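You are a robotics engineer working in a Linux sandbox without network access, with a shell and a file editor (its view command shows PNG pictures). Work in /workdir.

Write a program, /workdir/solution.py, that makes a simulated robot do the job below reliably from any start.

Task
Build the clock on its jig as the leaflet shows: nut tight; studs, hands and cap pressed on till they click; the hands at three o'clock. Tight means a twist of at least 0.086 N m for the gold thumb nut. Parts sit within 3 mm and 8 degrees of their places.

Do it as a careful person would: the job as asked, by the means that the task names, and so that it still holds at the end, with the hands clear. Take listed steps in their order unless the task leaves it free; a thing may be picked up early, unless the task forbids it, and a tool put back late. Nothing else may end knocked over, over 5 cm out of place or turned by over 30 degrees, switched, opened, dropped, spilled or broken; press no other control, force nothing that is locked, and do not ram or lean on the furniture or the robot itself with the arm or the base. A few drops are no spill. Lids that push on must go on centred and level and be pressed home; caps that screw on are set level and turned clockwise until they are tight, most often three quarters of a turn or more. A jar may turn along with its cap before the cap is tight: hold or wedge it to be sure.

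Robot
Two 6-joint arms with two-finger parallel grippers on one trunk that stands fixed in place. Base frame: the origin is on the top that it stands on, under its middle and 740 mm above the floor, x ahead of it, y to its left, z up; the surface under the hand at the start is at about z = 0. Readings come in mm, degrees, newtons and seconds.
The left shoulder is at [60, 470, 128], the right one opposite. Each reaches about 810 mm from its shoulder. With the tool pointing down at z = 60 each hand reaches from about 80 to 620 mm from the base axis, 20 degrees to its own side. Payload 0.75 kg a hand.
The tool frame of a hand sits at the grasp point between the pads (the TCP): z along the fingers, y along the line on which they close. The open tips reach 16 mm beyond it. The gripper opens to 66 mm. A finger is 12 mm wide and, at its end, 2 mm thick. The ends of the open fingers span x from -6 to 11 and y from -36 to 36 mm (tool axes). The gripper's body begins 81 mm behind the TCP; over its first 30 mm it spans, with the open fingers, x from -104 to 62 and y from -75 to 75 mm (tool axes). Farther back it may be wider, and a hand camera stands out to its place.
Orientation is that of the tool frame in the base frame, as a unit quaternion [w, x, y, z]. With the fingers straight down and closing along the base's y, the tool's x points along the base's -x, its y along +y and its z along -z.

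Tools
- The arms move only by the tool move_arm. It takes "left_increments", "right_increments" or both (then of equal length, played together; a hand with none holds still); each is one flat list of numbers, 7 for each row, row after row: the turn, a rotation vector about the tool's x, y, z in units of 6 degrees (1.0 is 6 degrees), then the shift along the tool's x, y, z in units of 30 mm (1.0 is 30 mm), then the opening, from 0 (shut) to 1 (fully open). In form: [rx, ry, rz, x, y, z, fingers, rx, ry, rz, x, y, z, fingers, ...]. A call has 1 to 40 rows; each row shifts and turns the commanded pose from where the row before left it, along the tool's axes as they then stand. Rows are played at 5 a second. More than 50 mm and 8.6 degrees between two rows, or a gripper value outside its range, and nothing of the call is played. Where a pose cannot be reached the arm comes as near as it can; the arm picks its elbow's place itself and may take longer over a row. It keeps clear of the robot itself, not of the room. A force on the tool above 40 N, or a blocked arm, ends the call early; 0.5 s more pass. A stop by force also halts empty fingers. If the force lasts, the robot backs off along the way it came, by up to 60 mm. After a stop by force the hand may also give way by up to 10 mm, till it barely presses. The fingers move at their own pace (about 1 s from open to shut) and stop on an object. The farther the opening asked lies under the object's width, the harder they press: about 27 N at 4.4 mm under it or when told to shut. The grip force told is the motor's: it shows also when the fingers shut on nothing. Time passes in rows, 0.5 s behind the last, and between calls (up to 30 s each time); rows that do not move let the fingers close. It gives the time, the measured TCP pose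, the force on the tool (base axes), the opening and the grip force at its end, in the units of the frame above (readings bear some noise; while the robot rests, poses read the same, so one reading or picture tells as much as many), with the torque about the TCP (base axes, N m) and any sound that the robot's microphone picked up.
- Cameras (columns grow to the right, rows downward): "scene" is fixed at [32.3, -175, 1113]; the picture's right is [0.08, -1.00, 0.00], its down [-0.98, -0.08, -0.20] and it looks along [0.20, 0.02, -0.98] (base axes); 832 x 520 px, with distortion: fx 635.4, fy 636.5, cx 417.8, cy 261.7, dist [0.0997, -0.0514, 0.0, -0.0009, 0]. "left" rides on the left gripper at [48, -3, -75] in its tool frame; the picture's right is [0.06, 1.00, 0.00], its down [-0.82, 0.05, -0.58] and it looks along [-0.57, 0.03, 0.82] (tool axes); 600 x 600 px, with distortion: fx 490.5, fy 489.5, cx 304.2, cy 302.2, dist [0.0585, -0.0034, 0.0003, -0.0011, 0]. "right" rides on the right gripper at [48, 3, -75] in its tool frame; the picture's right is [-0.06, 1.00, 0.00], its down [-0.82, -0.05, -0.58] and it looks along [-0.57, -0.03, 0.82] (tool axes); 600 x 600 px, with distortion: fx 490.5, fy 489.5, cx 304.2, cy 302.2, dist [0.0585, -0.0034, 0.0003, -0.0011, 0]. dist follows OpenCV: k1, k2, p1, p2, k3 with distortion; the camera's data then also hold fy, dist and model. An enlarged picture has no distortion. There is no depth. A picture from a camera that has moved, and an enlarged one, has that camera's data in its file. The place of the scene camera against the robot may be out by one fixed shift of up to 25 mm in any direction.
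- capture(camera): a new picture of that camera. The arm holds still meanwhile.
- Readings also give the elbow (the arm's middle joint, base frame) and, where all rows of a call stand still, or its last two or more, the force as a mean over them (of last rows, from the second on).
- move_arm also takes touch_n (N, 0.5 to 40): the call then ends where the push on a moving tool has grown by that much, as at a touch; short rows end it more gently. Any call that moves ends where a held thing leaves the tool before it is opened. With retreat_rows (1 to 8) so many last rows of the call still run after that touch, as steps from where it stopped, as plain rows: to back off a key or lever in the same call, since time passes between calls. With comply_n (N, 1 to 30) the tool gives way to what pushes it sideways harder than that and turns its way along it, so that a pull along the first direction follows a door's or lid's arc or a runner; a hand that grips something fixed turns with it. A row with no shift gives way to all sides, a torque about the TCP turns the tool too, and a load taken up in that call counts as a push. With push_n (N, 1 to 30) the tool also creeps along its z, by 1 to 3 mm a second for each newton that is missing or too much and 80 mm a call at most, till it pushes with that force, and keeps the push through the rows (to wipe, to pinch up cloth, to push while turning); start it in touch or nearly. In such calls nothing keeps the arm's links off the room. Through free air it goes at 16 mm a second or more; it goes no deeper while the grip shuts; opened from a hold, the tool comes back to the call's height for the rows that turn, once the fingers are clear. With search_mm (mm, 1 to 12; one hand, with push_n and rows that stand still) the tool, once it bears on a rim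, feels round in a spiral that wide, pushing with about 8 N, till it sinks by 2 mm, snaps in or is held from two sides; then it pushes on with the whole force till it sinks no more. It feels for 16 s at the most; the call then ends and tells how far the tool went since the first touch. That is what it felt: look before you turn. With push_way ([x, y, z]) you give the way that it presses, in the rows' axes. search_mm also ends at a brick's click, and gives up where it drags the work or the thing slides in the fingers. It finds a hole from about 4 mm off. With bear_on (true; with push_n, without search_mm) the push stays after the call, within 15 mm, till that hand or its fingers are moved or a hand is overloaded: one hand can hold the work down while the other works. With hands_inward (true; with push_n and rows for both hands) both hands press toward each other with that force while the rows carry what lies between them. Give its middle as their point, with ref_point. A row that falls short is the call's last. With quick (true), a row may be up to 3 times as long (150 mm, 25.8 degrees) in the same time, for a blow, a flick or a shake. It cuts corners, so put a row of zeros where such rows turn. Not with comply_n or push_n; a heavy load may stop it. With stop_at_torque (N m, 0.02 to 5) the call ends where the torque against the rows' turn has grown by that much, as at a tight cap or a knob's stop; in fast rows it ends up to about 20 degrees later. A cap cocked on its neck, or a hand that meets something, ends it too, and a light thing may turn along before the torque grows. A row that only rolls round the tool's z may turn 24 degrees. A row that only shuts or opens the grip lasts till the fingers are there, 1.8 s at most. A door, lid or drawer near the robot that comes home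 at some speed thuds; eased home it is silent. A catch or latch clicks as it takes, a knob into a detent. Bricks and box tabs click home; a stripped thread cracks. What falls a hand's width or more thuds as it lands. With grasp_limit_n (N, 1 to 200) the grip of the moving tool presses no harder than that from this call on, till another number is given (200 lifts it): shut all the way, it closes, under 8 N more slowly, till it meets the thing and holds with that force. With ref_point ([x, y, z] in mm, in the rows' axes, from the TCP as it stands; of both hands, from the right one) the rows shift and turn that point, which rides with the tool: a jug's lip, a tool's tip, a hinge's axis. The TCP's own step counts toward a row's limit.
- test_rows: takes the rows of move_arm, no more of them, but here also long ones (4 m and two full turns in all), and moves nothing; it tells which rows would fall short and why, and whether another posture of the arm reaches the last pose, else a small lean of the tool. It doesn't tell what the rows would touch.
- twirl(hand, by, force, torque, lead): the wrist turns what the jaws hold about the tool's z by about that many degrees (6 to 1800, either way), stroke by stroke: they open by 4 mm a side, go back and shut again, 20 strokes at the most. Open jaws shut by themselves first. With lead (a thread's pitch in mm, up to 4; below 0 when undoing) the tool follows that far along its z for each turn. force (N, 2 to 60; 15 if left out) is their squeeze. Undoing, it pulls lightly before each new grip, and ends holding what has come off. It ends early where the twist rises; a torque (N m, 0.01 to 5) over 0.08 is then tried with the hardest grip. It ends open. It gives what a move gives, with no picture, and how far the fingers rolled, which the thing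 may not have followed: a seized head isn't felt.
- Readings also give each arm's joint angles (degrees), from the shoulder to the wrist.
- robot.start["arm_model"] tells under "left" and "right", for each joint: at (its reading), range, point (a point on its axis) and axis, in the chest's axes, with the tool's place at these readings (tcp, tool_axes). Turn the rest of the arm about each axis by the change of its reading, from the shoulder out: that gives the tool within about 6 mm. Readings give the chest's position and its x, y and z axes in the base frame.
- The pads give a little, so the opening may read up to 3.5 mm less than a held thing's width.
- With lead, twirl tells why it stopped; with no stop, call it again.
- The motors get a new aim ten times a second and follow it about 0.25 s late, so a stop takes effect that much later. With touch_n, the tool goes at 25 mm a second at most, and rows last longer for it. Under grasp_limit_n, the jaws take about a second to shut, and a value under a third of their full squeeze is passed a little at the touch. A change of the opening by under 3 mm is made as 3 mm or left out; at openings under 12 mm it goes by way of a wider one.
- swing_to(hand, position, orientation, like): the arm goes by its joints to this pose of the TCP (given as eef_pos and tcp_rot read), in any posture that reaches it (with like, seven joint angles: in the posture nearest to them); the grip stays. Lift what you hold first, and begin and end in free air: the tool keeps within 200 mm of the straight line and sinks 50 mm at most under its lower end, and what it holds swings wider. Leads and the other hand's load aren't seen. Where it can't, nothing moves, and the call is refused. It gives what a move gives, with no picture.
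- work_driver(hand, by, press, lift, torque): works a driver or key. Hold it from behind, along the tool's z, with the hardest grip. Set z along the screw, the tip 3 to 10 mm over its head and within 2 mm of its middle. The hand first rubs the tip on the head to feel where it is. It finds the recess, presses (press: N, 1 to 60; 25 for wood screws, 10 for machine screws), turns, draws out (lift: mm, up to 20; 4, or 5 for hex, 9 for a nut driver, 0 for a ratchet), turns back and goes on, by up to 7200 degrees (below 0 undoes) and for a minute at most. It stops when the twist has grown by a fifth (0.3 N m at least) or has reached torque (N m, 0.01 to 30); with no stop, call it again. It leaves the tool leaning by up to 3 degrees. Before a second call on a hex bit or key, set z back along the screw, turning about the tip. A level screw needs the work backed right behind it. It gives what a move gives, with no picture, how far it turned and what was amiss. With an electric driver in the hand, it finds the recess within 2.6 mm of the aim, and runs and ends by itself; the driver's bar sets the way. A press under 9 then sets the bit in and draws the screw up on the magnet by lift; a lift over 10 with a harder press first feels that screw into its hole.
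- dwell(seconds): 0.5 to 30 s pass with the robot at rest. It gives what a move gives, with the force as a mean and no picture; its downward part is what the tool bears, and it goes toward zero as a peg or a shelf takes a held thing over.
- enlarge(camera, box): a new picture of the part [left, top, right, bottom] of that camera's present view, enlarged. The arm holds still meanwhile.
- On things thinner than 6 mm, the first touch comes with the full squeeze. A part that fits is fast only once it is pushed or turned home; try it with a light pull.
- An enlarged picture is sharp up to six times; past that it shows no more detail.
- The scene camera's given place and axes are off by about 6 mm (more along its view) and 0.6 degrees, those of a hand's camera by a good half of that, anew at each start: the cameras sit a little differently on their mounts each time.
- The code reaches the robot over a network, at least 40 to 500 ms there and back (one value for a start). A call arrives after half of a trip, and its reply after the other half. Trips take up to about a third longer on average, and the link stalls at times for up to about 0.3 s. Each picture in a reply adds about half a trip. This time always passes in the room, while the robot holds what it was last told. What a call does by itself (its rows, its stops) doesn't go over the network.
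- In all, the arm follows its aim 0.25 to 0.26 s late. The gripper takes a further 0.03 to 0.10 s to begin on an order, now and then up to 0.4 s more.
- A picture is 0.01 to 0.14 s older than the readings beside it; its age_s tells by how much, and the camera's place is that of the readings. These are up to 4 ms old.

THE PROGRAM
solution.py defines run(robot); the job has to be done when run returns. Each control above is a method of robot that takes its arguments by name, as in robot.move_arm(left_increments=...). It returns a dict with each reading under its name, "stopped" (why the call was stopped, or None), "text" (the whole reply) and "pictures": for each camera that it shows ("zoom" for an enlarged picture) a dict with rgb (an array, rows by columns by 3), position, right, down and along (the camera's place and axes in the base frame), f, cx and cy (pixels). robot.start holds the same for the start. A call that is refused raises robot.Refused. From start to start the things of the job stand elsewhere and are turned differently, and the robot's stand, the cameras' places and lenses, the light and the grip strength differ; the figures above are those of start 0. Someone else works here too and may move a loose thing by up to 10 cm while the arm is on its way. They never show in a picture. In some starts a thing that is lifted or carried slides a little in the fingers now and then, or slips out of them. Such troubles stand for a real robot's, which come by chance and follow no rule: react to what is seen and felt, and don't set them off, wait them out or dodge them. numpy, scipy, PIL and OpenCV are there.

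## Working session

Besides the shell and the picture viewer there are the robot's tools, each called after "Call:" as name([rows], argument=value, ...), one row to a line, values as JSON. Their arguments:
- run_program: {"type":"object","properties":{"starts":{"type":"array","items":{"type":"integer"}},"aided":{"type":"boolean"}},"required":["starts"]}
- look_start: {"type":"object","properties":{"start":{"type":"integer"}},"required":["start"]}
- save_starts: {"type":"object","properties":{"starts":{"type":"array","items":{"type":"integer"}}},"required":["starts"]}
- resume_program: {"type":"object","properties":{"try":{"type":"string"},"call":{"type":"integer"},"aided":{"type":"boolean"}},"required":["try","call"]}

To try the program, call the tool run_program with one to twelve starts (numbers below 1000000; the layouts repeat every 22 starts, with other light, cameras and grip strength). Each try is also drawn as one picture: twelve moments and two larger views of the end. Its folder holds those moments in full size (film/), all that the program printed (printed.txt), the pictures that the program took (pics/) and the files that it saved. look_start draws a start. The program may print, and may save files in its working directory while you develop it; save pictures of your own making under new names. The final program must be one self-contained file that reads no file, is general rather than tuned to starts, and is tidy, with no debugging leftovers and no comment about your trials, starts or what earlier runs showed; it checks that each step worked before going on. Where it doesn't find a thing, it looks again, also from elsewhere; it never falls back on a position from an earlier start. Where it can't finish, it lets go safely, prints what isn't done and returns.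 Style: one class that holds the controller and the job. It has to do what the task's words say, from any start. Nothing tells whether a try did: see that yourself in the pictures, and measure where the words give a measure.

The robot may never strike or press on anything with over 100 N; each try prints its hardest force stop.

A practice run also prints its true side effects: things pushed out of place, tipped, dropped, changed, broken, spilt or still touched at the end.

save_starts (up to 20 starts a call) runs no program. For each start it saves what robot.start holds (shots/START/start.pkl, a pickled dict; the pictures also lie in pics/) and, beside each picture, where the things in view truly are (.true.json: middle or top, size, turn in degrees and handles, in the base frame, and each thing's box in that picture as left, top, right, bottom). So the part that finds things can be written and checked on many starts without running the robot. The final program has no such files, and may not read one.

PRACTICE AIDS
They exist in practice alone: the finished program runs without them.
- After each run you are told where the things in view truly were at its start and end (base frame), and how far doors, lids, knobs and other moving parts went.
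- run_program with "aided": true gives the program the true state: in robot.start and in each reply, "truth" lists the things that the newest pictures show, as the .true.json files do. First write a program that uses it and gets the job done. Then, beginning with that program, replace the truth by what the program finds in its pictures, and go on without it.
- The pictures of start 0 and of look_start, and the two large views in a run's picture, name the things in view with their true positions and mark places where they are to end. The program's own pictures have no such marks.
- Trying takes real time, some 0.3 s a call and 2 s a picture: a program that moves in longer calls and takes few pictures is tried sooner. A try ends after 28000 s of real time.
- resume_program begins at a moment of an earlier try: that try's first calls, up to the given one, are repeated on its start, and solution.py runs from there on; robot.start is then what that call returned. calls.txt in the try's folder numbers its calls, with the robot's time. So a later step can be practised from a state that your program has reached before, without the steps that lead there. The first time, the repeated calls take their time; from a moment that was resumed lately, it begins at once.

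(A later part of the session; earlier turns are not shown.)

```bash
cd /workdir && cat src/d_control.py
```

```text
# -------------------------------------------------------------------------------------- the job

class Unfinished(Exception):
    """A step of the job could not be done."""


class Mishap(Exception):
    """Something went wrong that another attempt may put right."""


class ClockBuilder:
    """The controller and the job."""

    def __init__(self, robot):
        self.robot, self.reply = robot, robot.start
        self.right, self.left = self.new_arm("right", 1), self.new_arm("left", -1)
        doubts = {"right": ARM_DOUBT, "left": ARM_DOUBT, "scene": np.array([15, 15, 18, 0.6, 0.6, 0.6]),
                  **{name: np.zeros(6) for name in THINGS}}
        ends = np.cumsum([len(doubt) for doubt in doubts.values()])
        self.slots = {name: np.arange(end - len(doubt), end) for (name, doubt), end in zip(doubts.items(), ends)}
        self.errors = np.zeros(ends[-1])
        self.covariance = spread(*np.concatenate(list(doubts.values())))
        self.anchors = {}
        self.scene = self.scene_view(robot.start["pictures"]["scene"])
        self.parts = [SimpleNamespace(name=name, on="mat", pose=pose(rz(yaw), place), doubt=1, placed=False, tried=[], turned=0)
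                      for name, place, yaw in POCKETS]
        self.stand = None       # the middle of the dial's stand
        self.busy = None        # the big thing that is being handled, which is no obstacle
        self.built = []
        self.sounds = []

    def new_arm(self, name, side):
        arm = SimpleNamespace(name=name, side=side, opening=OPEN, lag=np.zeros((2, 6)), adrift=False, load=None)
        arm.command = self.reading(arm)
        arm.lens = inv(arm.command) @ new_view(self.reply["pictures"][name]).camera
        arm.lens_doubt = spread(3, 3, 3.5, 0.45, 0.45, 0.45)
        return arm

    # ---------------------------------------------------------------------------------- readings

    def call(self, control, **arguments):
        reply = getattr(self.robot, control)(**arguments)
        self.reply = {**self.reply, **reply}
        self.sounds += re.findall("snap|click|pop|crack", str(reply.get("heard")))
        return reply

    def reading(self, arm):
        w, x, y, z = self.reply[arm.name + "_tcp_rot"]
        return pose(Rotation.from_quat((x, y, z, w)).as_matrix(), self.reply[arm.name + "_eef_pos"])

    def angles(self, arm):
        """The joint angles, made finer by the tool's reading."""
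        q = np.delete(self.reply[arm.name + "_joint angles"], 2)
        J = jacobian(q, arm.side)
        return q + np.linalg.solve(J.T @ J + np.eye(6), J.T @ gap(self.reading(arm), links(q, arm.side)[-1]))

    def width(self, arm):
        return self.reply[arm.name + "_gripper_width"]

    def tool(self, arm):
        """Where the tool truly is."""
        return nudge(self.reading(arm), arm_error(self.angles(arm), arm.side, self.errors[self.slots[arm.name]]))

    def angles_for(self, arm, T, near=np.zeros(6)):
        """What the joints read when the tool truly is at T."""
        q = posture(T, arm.side, near)
        for _ in range(3):
            q = posture(nudge(T, -arm_error(q, arm.side, self.errors[self.slots[arm.name]])), arm.side, q)
        return np.clip(q, JOINT_RANGE[:, 0] + 2, JOINT_RANGE[:, 1] - 2)

    # ------------------------------------------------------------------------------------ moving

    def play(self, arm, path, opening=None, learn=0.5, **options):
        """Leads the joints along a path.  The commands run ahead by what the joints trail them, and what is
        left over at the end is learnt for each way of each joint."""
        arm.opening = arm.opening if opening is None else opening
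        start = last = self.angles(arm)
        rows = []
        for q in path:
            way = np.clip((q - last) / 0.05, -1, 1)
            shares = np.array([1 + way, 1 - way]) / 2
            aim, last = links(q + trail(q, arm.side, way) + (shares * arm.lag).sum(0), arm.side)[-1], q
            step = gap(aim, arm.command)
            count = int(max(norm(step[:3]) / 49, norm(step[3:]) / 8.5)) + 1
            for _ in range(count):
                axes = arm.command[:3, :3].T
                rows.append(np.r_[axes @ step[3:] / count / 6, axes @ step[:3] / count / 30, arm.opening / OPEN])
                arm.command = nudge(arm.command, step / count)
        stopped = False
        while rows and not stopped:
            self.call("move_arm", **{arm.name + "_increments": np.ravel(rows[:40]).tolist()}, **options)
            stopped, rows = bool(self.reply["stopped"]) or "out of reach" in self.reply["text"], rows[40:]
        q = self.angles(arm)
        arm.lag *= np.exp(-abs(q - start)[:3].max() / 60)
        if stopped:
            self.halted(arm)
        else:
            arm.lag += learn * shares * np.clip(last - q, -0.5, 0.5)
        self.loosen(arm, q - start)
        self.check_grip(arm)
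        return not stopped

    def halted(self, arm):
        """After a stop the arm is held where it is, by a command that is only roughly known."""
        q = self.angles(arm)
        down = np.sign(trail(q, arm.side, 0))
        arm.command, arm.adrift = links(q + down * np.maximum(down * trail(q, arm.side, -down), 0), arm.side)[-1], True

    def check_grip(self, arm):
        if arm.load and self.width(arm) < 0.5 * arm.load.width:
            arm.load = None
            raise Mishap("it slipped out of the fingers")

    def feel(self, arm):
        """Lets the held thing feel round for its hole under a light push."""
        self.call("move_arm", **{arm.name + "_increments": ([0] * 6 + [arm.opening / OPEN]) * 3},
                  push_n=10, search_mm=4, push_way=(-self.tool(arm)[2, :3]).tolist())
        self.halted(arm)
        self.check_grip(arm)

    def loosen(self, arm, turned):
        """What is known of the joints' play fades as they turn."""
        slots = self.slots[arm.name][-6:]
        kept = np.exp(-(abs(turned) + 0.2 * abs(turned).max()) / 30)
        self.errors[slots] *= kept
        self.covariance[slots] *= kept[:, None]
        self.covariance[:, slots] *= kept
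        self.covariance[slots, slots] += (1 - kept ** 2) * PLAY ** 2

    def straight(self, arm, start, goal, near, pace):
        step = gap(goal, start)
        count = int(max(norm(step[:3]) / pace, norm(step[3:]) / min(pace / 2, 7.5))) + 1
        path = [near]
        for k in range(count):
            path.append(self.angles_for(arm, nudge(start, step * (k + 1) / count), path[-1]))
        return path[1:]

    def move(self, arm, goal, pace=15, **options):
        """Moves in a straight line, by pace mm a row."""
        return self.play(arm, self.straight(arm, self.tool(arm), goal, self.angles(arm), pace), **options)

    def settle(self, arm, goal, within=0.5, tries=6):
        """Corrects the tool's place by the first three joints till it is within a distance of the goal."""
        for _ in range(tries):
            off, q = tips_of(goal) - tips_of(self.tool(arm)), self.angles(arm)
            if norm(gap(goal, self.tool(arm))[3:]) > 1.2 or norm(off) > 8:
                self.move(arm, goal, 8)
            elif norm(off * (1, 1, 0.6)) > within:
                self.play(arm, [q + np.r_[np.linalg.solve(jacobian(q, arm.side)[:3, :3], off), 0, 0, 0]])
            else:
                break

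    def swing(self, arm, goal):
        """Goes to a pose given outright, after which the commanded pose is known."""
        x, y, z, w = Rotation.from_matrix(goal[:3, :3]).as_quat()
        like = np.insert(posture(goal, arm.side, self.angles(arm)), 2, 0)
        self.call("swing_to", hand=arm.name, position=goal[:3, 3].tolist(), orientation=[w, x, y, z], like=like.tolist())
        arm.command, arm.adrift = goal, False

    def fingers(self, arm, opening, **options):
        arm.opening = opening
        self.call("move_arm", **{arm.name + "_increments": [0] * 6 + [opening / OPEN]}, **options)
        return self.width(arm)

    def travel(self, arm, goal, height=105, opening=None, pace=40):
        """Goes up till the fingers are above a height, across by the joints, and down."""
        width = max(self.width(arm), opening or 0)
        for _ in range(3):
            start, q = self.tool(arm), self.angles(arm)
            routes = []
            for level in height + np.array([0, 30, 70, 130]):
                up, over = (self.aloft(arm, T, level - lowest(T, width)) for T in (start, goal))
                first, last = self.angles_for(arm, up, q), self.angles_for(arm, over, posture(goal, arm.side))
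                across = self.sweep(arm, first, last, level, width, pace)
                ends = min(self.room(arm, first), self.room(arm, last), 15)
                routes.append((min(self.room(arm, at) for at in across) - ends, up, across, over))
                if routes[-1][0] > -3:
                    break
            _, up, across, over = max(routes, key=lambda route: route[0])
            rise = self.straight(arm, start, up, q, 0.7 * pace) if up[2, 3] > start[2, 3] + 1 else []
            if arm.adrift:
                self.play(arm, rise or [q], learn=0)
                self.swing(arm, arm.command)
                rise = []
            if self.play(arm, rise + across + self.straight(arm, over, goal, across[-1], 0.5 * pace), opening, 0):
                return
            height = lowest(self.tool(arm), width) + 30
        raise Unfinished("the %s arm was stopped on its way" % arm.name)

    def aloft(self, arm, T, rise):
        """The tool raised, and also farther out where the arm would have to fold up too tightly."""
        outward = rz(heading(T[:3, 3] - shoulder(arm.side)))
        return max((shift(*outward @ (slant, 0, 1) * max(rise, 0)) @ T for slant in (0, 0.3, 0.6)),
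                   key=lambda up: min(self.ease(arm, up), 15))

    def sweep(self, arm, first, last, level, width, pace):
        """Rows from one posture to another along which the fingers stay above a level."""
        fine = np.linspace(first, last, 21)
        tools = [links(q, arm.side)[-1] for q in fine]
        steps = np.array([gap(A, B) for A, B in zip(tools[1:], tools)])
        rows = np.r_[0, np.cumsum(np.max([norm(steps[:, :3], axis=1) / pace, norm(steps[:, 3:], axis=1) / 7.7,
                                          np.full(20, abs(last - first).max() / 20 / 10)], 0))]
        level = min(level, lowest(tools[0], width), lowest(tools[-1], width))
        path = []
        for share in np.interp(np.linspace(0, rows[-1], int(rows[-1]) + 2)[1:], rows, np.linspace(0, 1, 21)):
            q = first + share * (last - first)
            q[1] += max(level - lowest(links(q, arm.side)[-1], width), 0) / min(jacobian(q, arm.side)[2, 1], -2)
            path.append(q)
        return path

    def room(self, arm, q):
        """The least distance of the arm from the things around it and from the ends of its joints."""
        at, radii = arm_balls(q + self.errors[self.slots[arm.name][:6]], arm.side)
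        jig, dial, movement = (self.where(name)[:3, 3] for name in ("jig", "dial", "movement"))
        x, y, z = (at - (jig[0], jig[1], 0)).T
        other = self.left if arm is self.right else self.right
        leaflets = np.maximum((158 - x) * 0.85 + z * 0.53, np.minimum(abs(y + 5) - 222, 480 - y))
        distances = [z + 3, y + 402, 380 - x, leaflets, from_block(at, shift(jig[0], jig[1] + 600), 165, 255, 18),
                     from_post(at, np.zeros(2), 22, 2000), from_post(at, np.zeros(2), 50, 70),
                     from_post(at, jig, 88, 54), from_post(at, jig, 4, 86), from_block(at, self.where("jig"), 95, 95, 8),
                     from_block(at, self.where("mat"), 145, 100, 30), from_post(at, self.stand, 36, STAND_Z + 2),
                     from_post(at, shoulder(other.side), 105, 450)]
        if self.busy != "dial":
            distances.append(from_post(at, dial, DIAL_R, dial[2] + DIAL_H))
        if self.busy != "movement":
            distances += [from_post(at, movement, 45, movement[2] + CASE_H), from_post(at, movement, 4, movement[2] + SHAFT_TOP)]
        return min((np.min(distances, 0) - radii).min(), from_itself(q, arm.side),
                   2 * np.minimum(q - JOINT_RANGE[:, 0], JOINT_RANGE[:, 1] - q).min())

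    def ease(self, arm, *tools):
        """How well the arm can take these tool poses; below 0 it can't."""
        postures = [posture(T, arm.side) - self.errors[self.slots[arm.name][:6]] for T in tools]
        return min(min(self.room(arm, q), 2 * (abs(q[4]) - 8), q[2] - 32, 25) for q in postures)

    # ------------------------------------------------------------------------------------ seeing

    def where(self, name, errors=None):
        return nudge(self.anchors[name], (self.errors if errors is None else errors)[self.slots[name]])

    def believe(self, name, T, *doubts):
        """Forgets where a thing was, and takes it to be near T."""
        slots = self.slots[name]
        self.anchors[name], self.errors[slots] = T, 0
        self.covariance[slots], self.covariance[:, slots] = 0, 0
        self.doubt(name, *doubts)

    def doubt(self, name, *doubts):
        self.covariance[np.ix_(self.slots[name], self.slots[name])] += spread(*doubts)

    def mounted(self, picture, source, mount):
        view = new_view(picture)
        given = view.camera
        view.source, view.mount = source, lambda errors: mount(given, errors[self.slots[source]])
        view.camera = view.mount(self.errors)
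        return view

    def scene_view(self, picture):
        return self.mounted(picture, "scene", nudge)

    def overlook(self, point=None, radius=0):
        """A picture of the scene camera: all of it, or enlarged around a point."""
        if point is None:
            return self.scene_view(self.call("capture", camera="scene")["pictures"]["scene"])
        seen = apply(inv(self.scene.mount(self.errors)), point)
        size = np.array(self.scene.hidden.shape[::-1])
        half = size * np.clip(radius * self.scene.focal[0] / seen[2] / size[1], 1 / 12, 1 / 2)
        middle = np.clip(pixels(self.scene, seen), half, size - half)
        box = [int(round(edge)) for edge in np.r_[middle - half, middle + half]]
        return self.scene_view(self.call("enlarge", camera="scene", box=box)["pictures"]["zoom"])

    def look(self, arm):
        """A picture of the hand's camera, with the fingers left out."""
        reading, q, lens = self.reading(arm), self.angles(arm), arm.lens
        view = self.mounted(self.call("capture", camera=arm.name)["pictures"][arm.name], arm.name,
                            lambda _, errors: nudge(reading, arm_error(q, arm.side, errors)) @ lens)
        for side in (1, -1):
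            hide(view, apply(inv(lens), finger_corners(self.width(arm), side)))
        if arm.load and arm.load.hulls:
            self.check_load(arm, view)
        return view

    def check_load(self, arm, view):
        """Finds how the held thing lies in the fingers, and leaves it out of the view."""
        def fitted(roll, shifts, tilts, rolls):
            prior = spread(shifts, 0.25, shifts / 2, 0.3, 0, 0.3) + np.outer(tilt, tilt) * tilts ** 2 + np.outer(spin, spin) * rolls ** 2
            return fit_pose(view, load.shape, load.pose @ pose(rz(roll)), prior)

        load, view.camera = arm.load, arm.lens
        tilt = np.r_[np.radians(np.cross((0, 1, 0), load.pose[:3, 3] - (0, 0, TIP - 3))), 0, 1, 0]
        spin = np.r_[0, 0, 0, load.pose[:3, 2]] * load.turns
        best = still = fitted(0, 0.35, 1, 1.5)
        for roll in (0, 16, -16, 32, -32, 48, -48) if load.turns else (0,):
            slid = fitted(roll, 2.5, 6 if load.turns else 1.5, 5)
            if slid.match > max(still.match + 0.15, best.match, 0.55):
                best = slid
            if best.match > 0.66:
                break
        say('  load m%.2f' % still.match, still.step.round(1), 'm%.2f' % best.match, gap(best.pose, load.pose).round(1), roll, 'SLID' * (best is not still))
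        if best.match > 0.5:
            load.pose = best.pose
        for hull in load.hulls:
            hide(view, apply(inv(arm.lens) @ load.pose, hull))
        view.camera = view.mount(self.errors)

    def observe(self, view, name, least=0.45):
        """Fits a thing to a view and learns from the fit where it is and how the camera's carrier errs."""
        def seen(errors):
            return inv(view.mount(errors)) @ self.where(name, errors)

        def fitted(covariance):
            prior = (rates @ covariance @ rates.T + spread(0.12, 0.12, 0.12, 0.15, 0.15, 0.1)
                     + 0.003 ** 2 * np.outer(*[np.r_[guess[:3, 3], 0, 0, 0]] * 2))
            return align(view, self.shape_of(name), lambda step: nudge(guess, step), prior), prior

        guess, rates = seen(self.errors), np.zeros((6, len(self.errors)))
        for slot in np.r_[self.slots[view.source], self.slots[name]]:
            rates[:, slot] = gap(seen(self.errors + 0.01 * (np.arange(len(self.errors)) == slot)), guess) / 0.01
        fit, prior = fitted(self.covariance)
        if view.source != "scene" and (fit.match < 0.6 or fit.surprise > 5):    # the arm may err more than was thought
            wider = self.covariance.copy()
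            wider[np.ix_(*[self.slots[view.source]] * 2)] += spread(*0.3 * ARM_DOUBT)
            second = fitted(wider)
            if second[0].on_edge.sum() > 30 and second[0].match > (0.7 if fit.surprise > 5 else max(0.65, fit.match + 0.2)):
                say('WIDER', fit.match, fit.surprise)
                (fit, prior), self.covariance = second, wider
        if fit.match < least or fit.surprise > 7:
            return False
        gain = self.covariance @ rates.T @ inv(prior)
        change = gain @ fit.step
        self.errors += gain @ (gap(nudge(guess, fit.step), seen(self.errors + change)) + rates @ change)
        self.covariance -= gain @ (prior - fit.covariance) @ gain.T
        self.covariance = (self.covariance + self.covariance.T) / 2
        view.camera = view.mount(self.errors)
        return True

    def calibrate(self, arm):
        """Finds where the hand's camera sits from how the fingers show in it."""
        for opening in (OPEN, 14, 36):
            width = self.fingers(arm, opening)
            view = new_view(self.call("capture", camera=arm.name)["pictures"][arm.name])
            fit = align(view, lambda eye: finger_outline(width), lambda step: inv(nudge(arm.lens, step)), arm.lens_doubt)
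            if fit.match > 0.5:
                arm.lens, arm.lens_doubt = nudge(arm.lens, fit.step), fit.covariance + spread(0.1, 0.1, 0.3, 0, 0, 0)
```

```bash
cd /workdir && sed -n 1,330p src/e_job.py
```

```text
    # ------------------------------------------------------------------------------------ survey

    def shape_of(self, name):
        """What there is to be seen of one of the big things by now."""
        parts = [part for part in self.parts if part.on == name]
        if name == "mat":
            return joined([mat_shape] + [placed(part.pose, part_shape(part.name, True, 12)) for part in parts])
        if name == "dial":
            return covered(dial_shape, [(apply(part.pose, (0, 0, z)), KINDS[part.name].radius + 1.5)
                                        for part in parts for z in (0.1, KINDS[part.name].height)])
        if name == "movement":
            return nested_movement_shape if self.where(name)[2, 3] > NEST_Z / 2 else movement_shape
        return jig_shape

    def closer(self, name, least=0.45):
        """Fits a thing to an enlarged picture of the scene camera, and gives that picture if it fits."""
        view = self.overlook(self.where(name)[:3, 3], THINGS[name].radius)
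        return view if self.observe(view, name, least) else None

    def search(self, name):
        """Seeks a thing all over the bench."""
        view, thing, fits = self.overlook(), THINGS[name], []
        for height in thing.heights:
            self.believe(name, shift(z=height), *np.zeros(6))
            fits += [(fit, height) for fit in scan(view, self.shape_of(name), height, (80, -580), (680, 280), thing.yaws, 2, 10)
                     if fit.match > 0.4 and (name != "movement" or (height > 0) == (norm((fit.pose - self.nest())[:2, 3]) < 50))]
        for fit, height in sorted(fits, key=lambda entry: -entry[0].match * entry[0].score):
            known = self.errors.copy(), self.covariance.copy()
            self.believe(name, pose(fit.pose[:3, :3], (*fit.pose[:2, 3], height)), 30, 30, 0, 0, 0, 4)
            if self.observe(view, name, 0.4):
                self.doubt(name, *((1, 1, 3, height / 10, height / 10, 1) if name == "movement" else (1, 1, 0, 0, 0, 1)))
                close = self.closer(name)
                if close:
                    return close
            self.errors, self.covariance = known
        return None

    def find(self, name):
        """Finds one of the big things, if need be with the arms moved aside, and gives a close picture of it."""
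        view = self.search(name)
        for place in ASIDES:
            if not view:
                for arm in (self.right, self.left):
                    self.swing(arm, self.aside(arm, place))
                view = self.search(name)
        if not view:
            raise Unfinished("the %s was not found" % name)
        if name == "movement":
            self.find_hanger(view)
        return view

    def find_hanger(self, view):
        """The movement's case is square, so its hanger tells which way round it lies."""
        def contrast(turned):
            T = inv(view.camera) @ self.where("movement") @ pose(rz(turned))
            on, *beside = (sample(view.image[..., :3], pixels(view, apply(T, [[(x, y, 1) for x in range(40, 49) for y in ys]])))[0].mean(0)
                           for ys in ((-7, 7), (14, 16), (-14, -16)))
            return min(abs(np.log(on / off)).mean() + 3 * np.log(on / off) @ (-1, 0, 1) for off in beside)

        self.anchors["movement"] = self.anchors["movement"] @ pose(rz(max((0, 90, 180, 270), key=contrast)))

    def sort_studs(self, view):
        """The four yellowest studs are the gold ones."""
        studs = [part for part in self.parts if KINDS[part.name].peg]
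        tops = np.array([apply(inv(view.camera) @ self.place_of(stud), (0, 0, 10)) for stud in studs])
        red, _, blue, _ = sample(cv2.blur(view.image, (9, 9)), pixels(view, tops)[None])[0].T
        for rank, index in enumerate(np.argsort(blue / (red + 1))):
            studs[index].name = "gold stud" if rank < 4 else "pearl stud"

    def survey(self):
        """Finds the things, then looks at them with each hand from several sides, which shows the arms' errors."""
        for name in ("dial", "jig", "movement"):
            self.find(name)
        self.sort_studs(self.find("mat"))
        self.stand = self.where("dial")[:3, 3]
        for arm in (self.right, self.left):
            self.swing(arm, self.aside(arm, ASIDES[1]))
            self.calibrate(arm)
        for arm, views in ((self.left, (("dial", -60, 0), ("dial", -130, -35), ("jig", -70, -20), ("dial", 0, -35))),
                           (self.right, (("dial", 60, 0), ("dial", 0, -35), ("jig", -40, -35), ("jig", 45, 0)))):
            for name, yaw, lean in views:
                self.travel(arm, backed(tool_at((*self.where(name)[:2, 3], 40), yaw, lean), THINGS[name].radius - 10), opening=OPEN)
                self.observe(self.look(arm), name)
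            self.park(arm)

    def take_stock(self):
        """Checks that the big things are where they were, and finds those that are not."""
        for arm in (self.left, self.right):
            self.park(arm)
        carried = {"dial": ("jig", "movement"), "movement": ("movement",)}
        followers = [name for done in self.built for name in carried.get(done, ())]
        for name in THINGS:
            if name not in followers:
                self.doubt(name, 1, 1, 0, 0, 0, 0.5)
                if not self.closer(name):
                    self.find(name)
        if "jig" in followers:
            self.believe("jig", raised(self.where("dial"), -DIAL_Z), 1, 1, 0, 0, 0, 1)
        if "movement" in followers:
            self.believe("movement", self.nest(), 0.6, 0.6, 0, 0, 0, 1)

    @staticmethod
    def aside(arm, place):
        return tool_at(np.multiply(place, (1, -arm.side, 1)), 20 * arm.side)

    def park(self, arm):
        self.travel(arm, self.aside(arm, ASIDES[0]))

    # ---------------------------------------------------------------------------------- handling

    def grasp(self, arm, place, width, shape, hulls, turns):
        """Shuts the fingers on a thing of that width which lies at a place."""
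        held = self.fingers(arm, 0)
        if not width - 4.5 < held < width + 1.5:
            self.fingers(arm, min(held + 14, OPEN))
            raise Mishap("the fingers missed it")
        arm.load = SimpleNamespace(pose=inv(self.tool(arm)) @ place, width=held, shape=shape, hulls=hulls, turns=turns)

    def release(self, arm, opening):
        """Takes the strain out of the arm, then opens the fingers."""
        arm.load = None
        self.play(arm, [self.angles(arm)], learn=0)
        self.fingers(arm, opening)

    def carried(self, arm):
        return self.tool(arm) @ arm.load.pose

    def bring(self, arm, place, pace, **options):
        """Moves the held thing to a place."""
        return self.move(arm, place @ inv(arm.load.pose), pace, **options)

    def clicked(self):
        return self.sounds[-1:] in (["snap"], ["click"])

    def see_work(self, arm, base):
        view = self.look(arm)
        for name in ("jig", "movement") if base == "movement" else (base,):
            self.observe(view, name)
        return view

    def lower(self, arm, base, aim, entry, until, step):
        """Lowers the held thing into its hole or along its shaft, which it meets at the height entry above its
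        home, down to the height until.  Where it catches, it is lifted and aimed anew, or it feels its way in."""
        def height():
            return self.carried(arm)[2, 3] - aim(0)[2, 3]

        def sinks(aside):
            before = height()
            for depth in (step, step + 2):
                self.bring(arm, aside @ aim(before - depth), 3, learn=0)
                say('      off', (self.carried(arm) - aim(0))[:3, 3].round(1), tries)
                if before - height() > 1.2 or height() < until:
                    return True
            return False

        catch = entry
        for tries in range(9):
            aside = shift(*rz(137 * tries) @ (0.6 * np.sqrt(max(tries - 2, 0)), 0, 0))
            self.bring(arm, aside @ aim(catch + 7), 3)
            self.see_work(arm, base)
            for above in (4, 1.5):
                self.bring(arm, aside @ aim(catch + above), 3, learn=0.5 * (catch > entry - 2 or above > 2))
            while height() > until and not self.clicked() and sinks(aside):
                pass
            if height() < until + 0.6 or self.clicked():
                return
            if tries % 3 == 2 or height() < until + 1.8:
                self.feel(arm)
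                if height() < until + 1.6 or self.clicked():
                    return
            if entry + 1 < height() < entry + 6:    # it hangs lower in the fingers than the camera can tell
                sight = arm.load.pose[:3, 3] - arm.lens[:3, 3]
                arm.load.pose[:3, 3] -= sight * (height() - entry) / (self.tool(arm)[2, :3] @ sight)
            catch = height()
        raise Mishap("it doesn't go on")

    def press(self, arm, forces):
        """Presses down from where the hand rests, harder each time, till there is a click."""
        rest = self.angles(arm)
        for force in forces:
            if self.clicked() or self.reply[arm.name + "_contact_force"][2] > 32:
                break
            self.play(arm, [rest - force * GIVE * jacobian(rest, arm.side)[2]], learn=0)

    # ---------------------------------------------------------------------------------- movement

    def movement_grip(self, yaw, lean):
        level = rz(-yaw_of(self.where("movement")))
        return self.where("movement") @ pose(level) @ tool_at((0, 0, 28), yaw, lean) @ shift(z=3)

    def nest(self, height=0):
        return raised(self.where("jig"), NEST_Z + height)

    def seat_movement(self):
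        def merit(option):
            arm, yaw, lean = option
            take = self.movement_grip(yaw, lean)
            return self.ease(arm, take, self.nest() @ inv(self.where("movement")) @ take) + lean / 10

        self.busy = "movement"
        arm = self.left if self.left.load else self.right
        if not arm.load:
            arm, yaw, lean = max(itertools.product((self.right, self.left), range(-180, 180, 10), (0, -20, -35, -45, -55)), key=merit)
            say('plan', arm.name, yaw, lean, merit((arm, yaw, lean)))
            self.travel(arm, backed(self.movement_grip(yaw, lean), 80), opening=OPEN)
            self.doubt("movement", 2, 2, 2, 0, 0, 2)
            for distance, pace, opening in ((25, 15, OPEN), (6, 6, 30), (0, 3, 30)):
                if not self.observe(self.look(arm), "movement"):
                    raise Mishap("it is not where it was")
                self.move(arm, backed(self.movement_grip(yaw, lean), distance), pace, opening=opening)
            self.grasp(arm, self.where("movement"), 8, movement_shape, MOVEMENT_HULLS, True)
            self.move(arm, raised(self.tool(arm), 20))
            self.look(arm)
        self.travel(arm, self.nest(30) @ inv(arm.load.pose), 110)
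        self.see_work(arm, "jig")
        self.lower(arm, "jig", self.nest, NEST_WALL, 2.2, 3)
        self.release(arm, 30)
        self.move(arm, backed(self.tool(arm), 70), opening=OPEN)
        self.believe("movement", self.nest(), 2, 2, 2, 2, 2, 4)
        self.see_work(arm, "movement")
        self.park(arm)
        seen = self.closer("jig") and self.closer("movement")
        off = gap(self.where("movement"), self.nest())
        say('NEST', off)
        if not seen or norm(off[:2]) > 2.5 or off[2] > 4 or norm(off[3:]) > 4:
            raise Mishap("it doesn't lie in its nest")
        self.believe("movement", self.nest(), 0.6, 0.6, 0, 0, 0, 1)

    # -------------------------------------------------------------------------------------- dial

    @staticmethod
    def tipped(side, angle, pivot):
        """The dial with its rim raised at one side, about a line that lies beyond its middle."""
        return pose(rz(side)) @ shift(-pivot) @ pose(ry(-angle)) @ shift(pivot) @ pose(rz(-side))

    @staticmethod
    def rim_grip(side, roll):
        return tool_at(rz(side) @ (DIAL_R - 24, 0, DIAL_H / 2), side + 180, -90, roll)

    def plan_dial(self):
        def merit(option):
            arm, side, roll = option
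            take = raised(self.where("dial") @ self.tipped(side, 16, 25) @ self.rim_grip(side, roll), -4)
            put = raised(self.where("jig"), 62) @ self.tipped(side, 8, 0) @ self.rim_grip(side, roll)
            tools = take, take @ shift(z=-45), put, put @ shift(z=-45)
            return (self.ease(arm, *(raised(T, 14) for T in tools), raised(take, 50), raised(tools[3], 45))
                    + 4 * (15 <= side % 60 <= 45))

        best = max(itertools.product((self.right, self.left), range(0, 360, 5), (90, -90)), key=merit)
        say('plan', best[0].name, best[1:], merit(best))
        return best

    def take_dial(self, arm, side, roll):
        """Takes the dial by its rim; the shutting fingers tip it up on its stand."""
        def grip(out, up):
            dial = self.where("dial") @ shift(*rz(side) @ (out, 0, up)) @ self.tipped(side, 16, 25)
            return dial @ self.rim_grip(side, roll)

        self.travel(arm, grip(40, 45), opening=OPEN)
        for out, up in ((35, 12), (28, -4)):
            if not self.observe(self.look(arm), "dial"):
                raise Mishap("it is not where it was")
            self.move(arm, grip(out, up), 7)
        self.move(arm, grip(0, -4), 6)
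        self.move(arm, grip(0, 0), 1, opening=0, learn=0)
        self.grasp(arm, self.tool(arm) @ inv(self.rim_grip(side, roll)), DIAL_H, dial_shape, [], True)
        self.move(arm, raised(self.tool(arm), 55), 8)
        self.see_dial(arm)
        self.bring(arm, pose(self.carried(arm)[:3, :3], (*self.carried(arm)[:2, 3], 112)) @ self.tipped(side, -10, 0), 10)

    def see_dial(self, arm):
        """Finds how the held dial lies in the fingers."""
        self.believe("dial", self.carried(arm), 3, 3, 3, 3, 3, 3)
        if not self.closer("dial"):
            self.doubt("dial", 15, 15, 0, 0, 0, 8)
            self.closer("dial")
        say('  dial in hand', gap(inv(self.tool(arm)) @ self.where("dial"), arm.load.pose))
        arm.load.pose = inv(self.tool(arm)) @ self.where("dial")

    def thread_dial(self, arm, side):
        """Lowers the dial over the shaft as far as the hand can go, with its notch above the pin."""
        def over(height, angle):
            middle = self.where("movement")[:2, 3] + (rz(137 * tries) @ (1.5 * np.sqrt(max(tries - 1, 0)), 0, 0))[:2]
            return pose(self.where("jig")[:3, :3], (*middle, height)) @ self.tipped(side, angle, 0)

        def sinks_to(height, angle):
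            self.bring(arm, over(height, angle), 3, learn=0.5 * (height > 80))
            self.see_dial(arm)
            return self.carried(arm)[2, 3] < height + 6

        for tries in range(8):
            self.bring(arm, over(108, 5), 6 if tries else 20)
            self.see_dial(arm)
            if all(sinks_to(*stage) for stage in ((97, 5), (91, 5), (82, 5), (74, 5), (67, 6), (63, 6.3), (60, 6.7))):
                break
        for _ in range(2):
            if (abs(gap(self.carried(arm), over(59, 6.7)))[[2, 5]] > (3, 0.4)).any():
                sinks_to(59.5, 6.7)

    def dial_is_home(self):
        if not self.closer("dial"):
            raise Mishap("it is not on the jig")
        off = gap(self.where("dial"), raised(self.where("jig"), DIAL_Z))
        say('DIAL', off)
        if norm(off[:2]) > 8:
            raise Mishap("it is not on the shaft")
        return tilt_of(self.where("dial")) < 1.5 and abs(off[5]) < 2

    def turn_dial(self, arm, beyond):
        """Turns the notch onto the pin, with a corner of the shut fingers set into a stud's hole."""
        def corner(option, height, angle=0):
            hour, yaw, lean = option
            return tool_at(apply(self.where("dial") @ pose(rz(angle)), hole_place(hour) + (0, 0, height)), yaw, lean) @ shift(x=-5)

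        best = max(itertools.product((3, 6, 9), range(-180, 180, 30), [-40]),
                   key=lambda option: self.ease(arm, corner(option, 0)) - abs(wrap(option[1] + 30 * option[0] - 180)) / 40)
        say('plan turn', best)
        self.travel(arm, corner(best, 25), opening=0)
        for height in (10, 3, -4.5):
            self.see_work(arm, "dial")
            self.move(arm, corner(best, height), 3, learn=0.5 * (height > 0))
        angle = wrap(yaw_of(self.where("jig")) - yaw_of(self.where("dial")))
        self.move(arm, corner(best, -6, angle + np.sign(angle) * beyond), 0.7, learn=0)
        self.release(arm, 0)
        self.move(arm, raised(self.tool(arm), 20), 5, learn=0)

    def lay_dial(self):
        self.busy = "dial"
        if norm(self.where("dial")[:2, 3] - self.nest()[:2, 3]) > 8:
```

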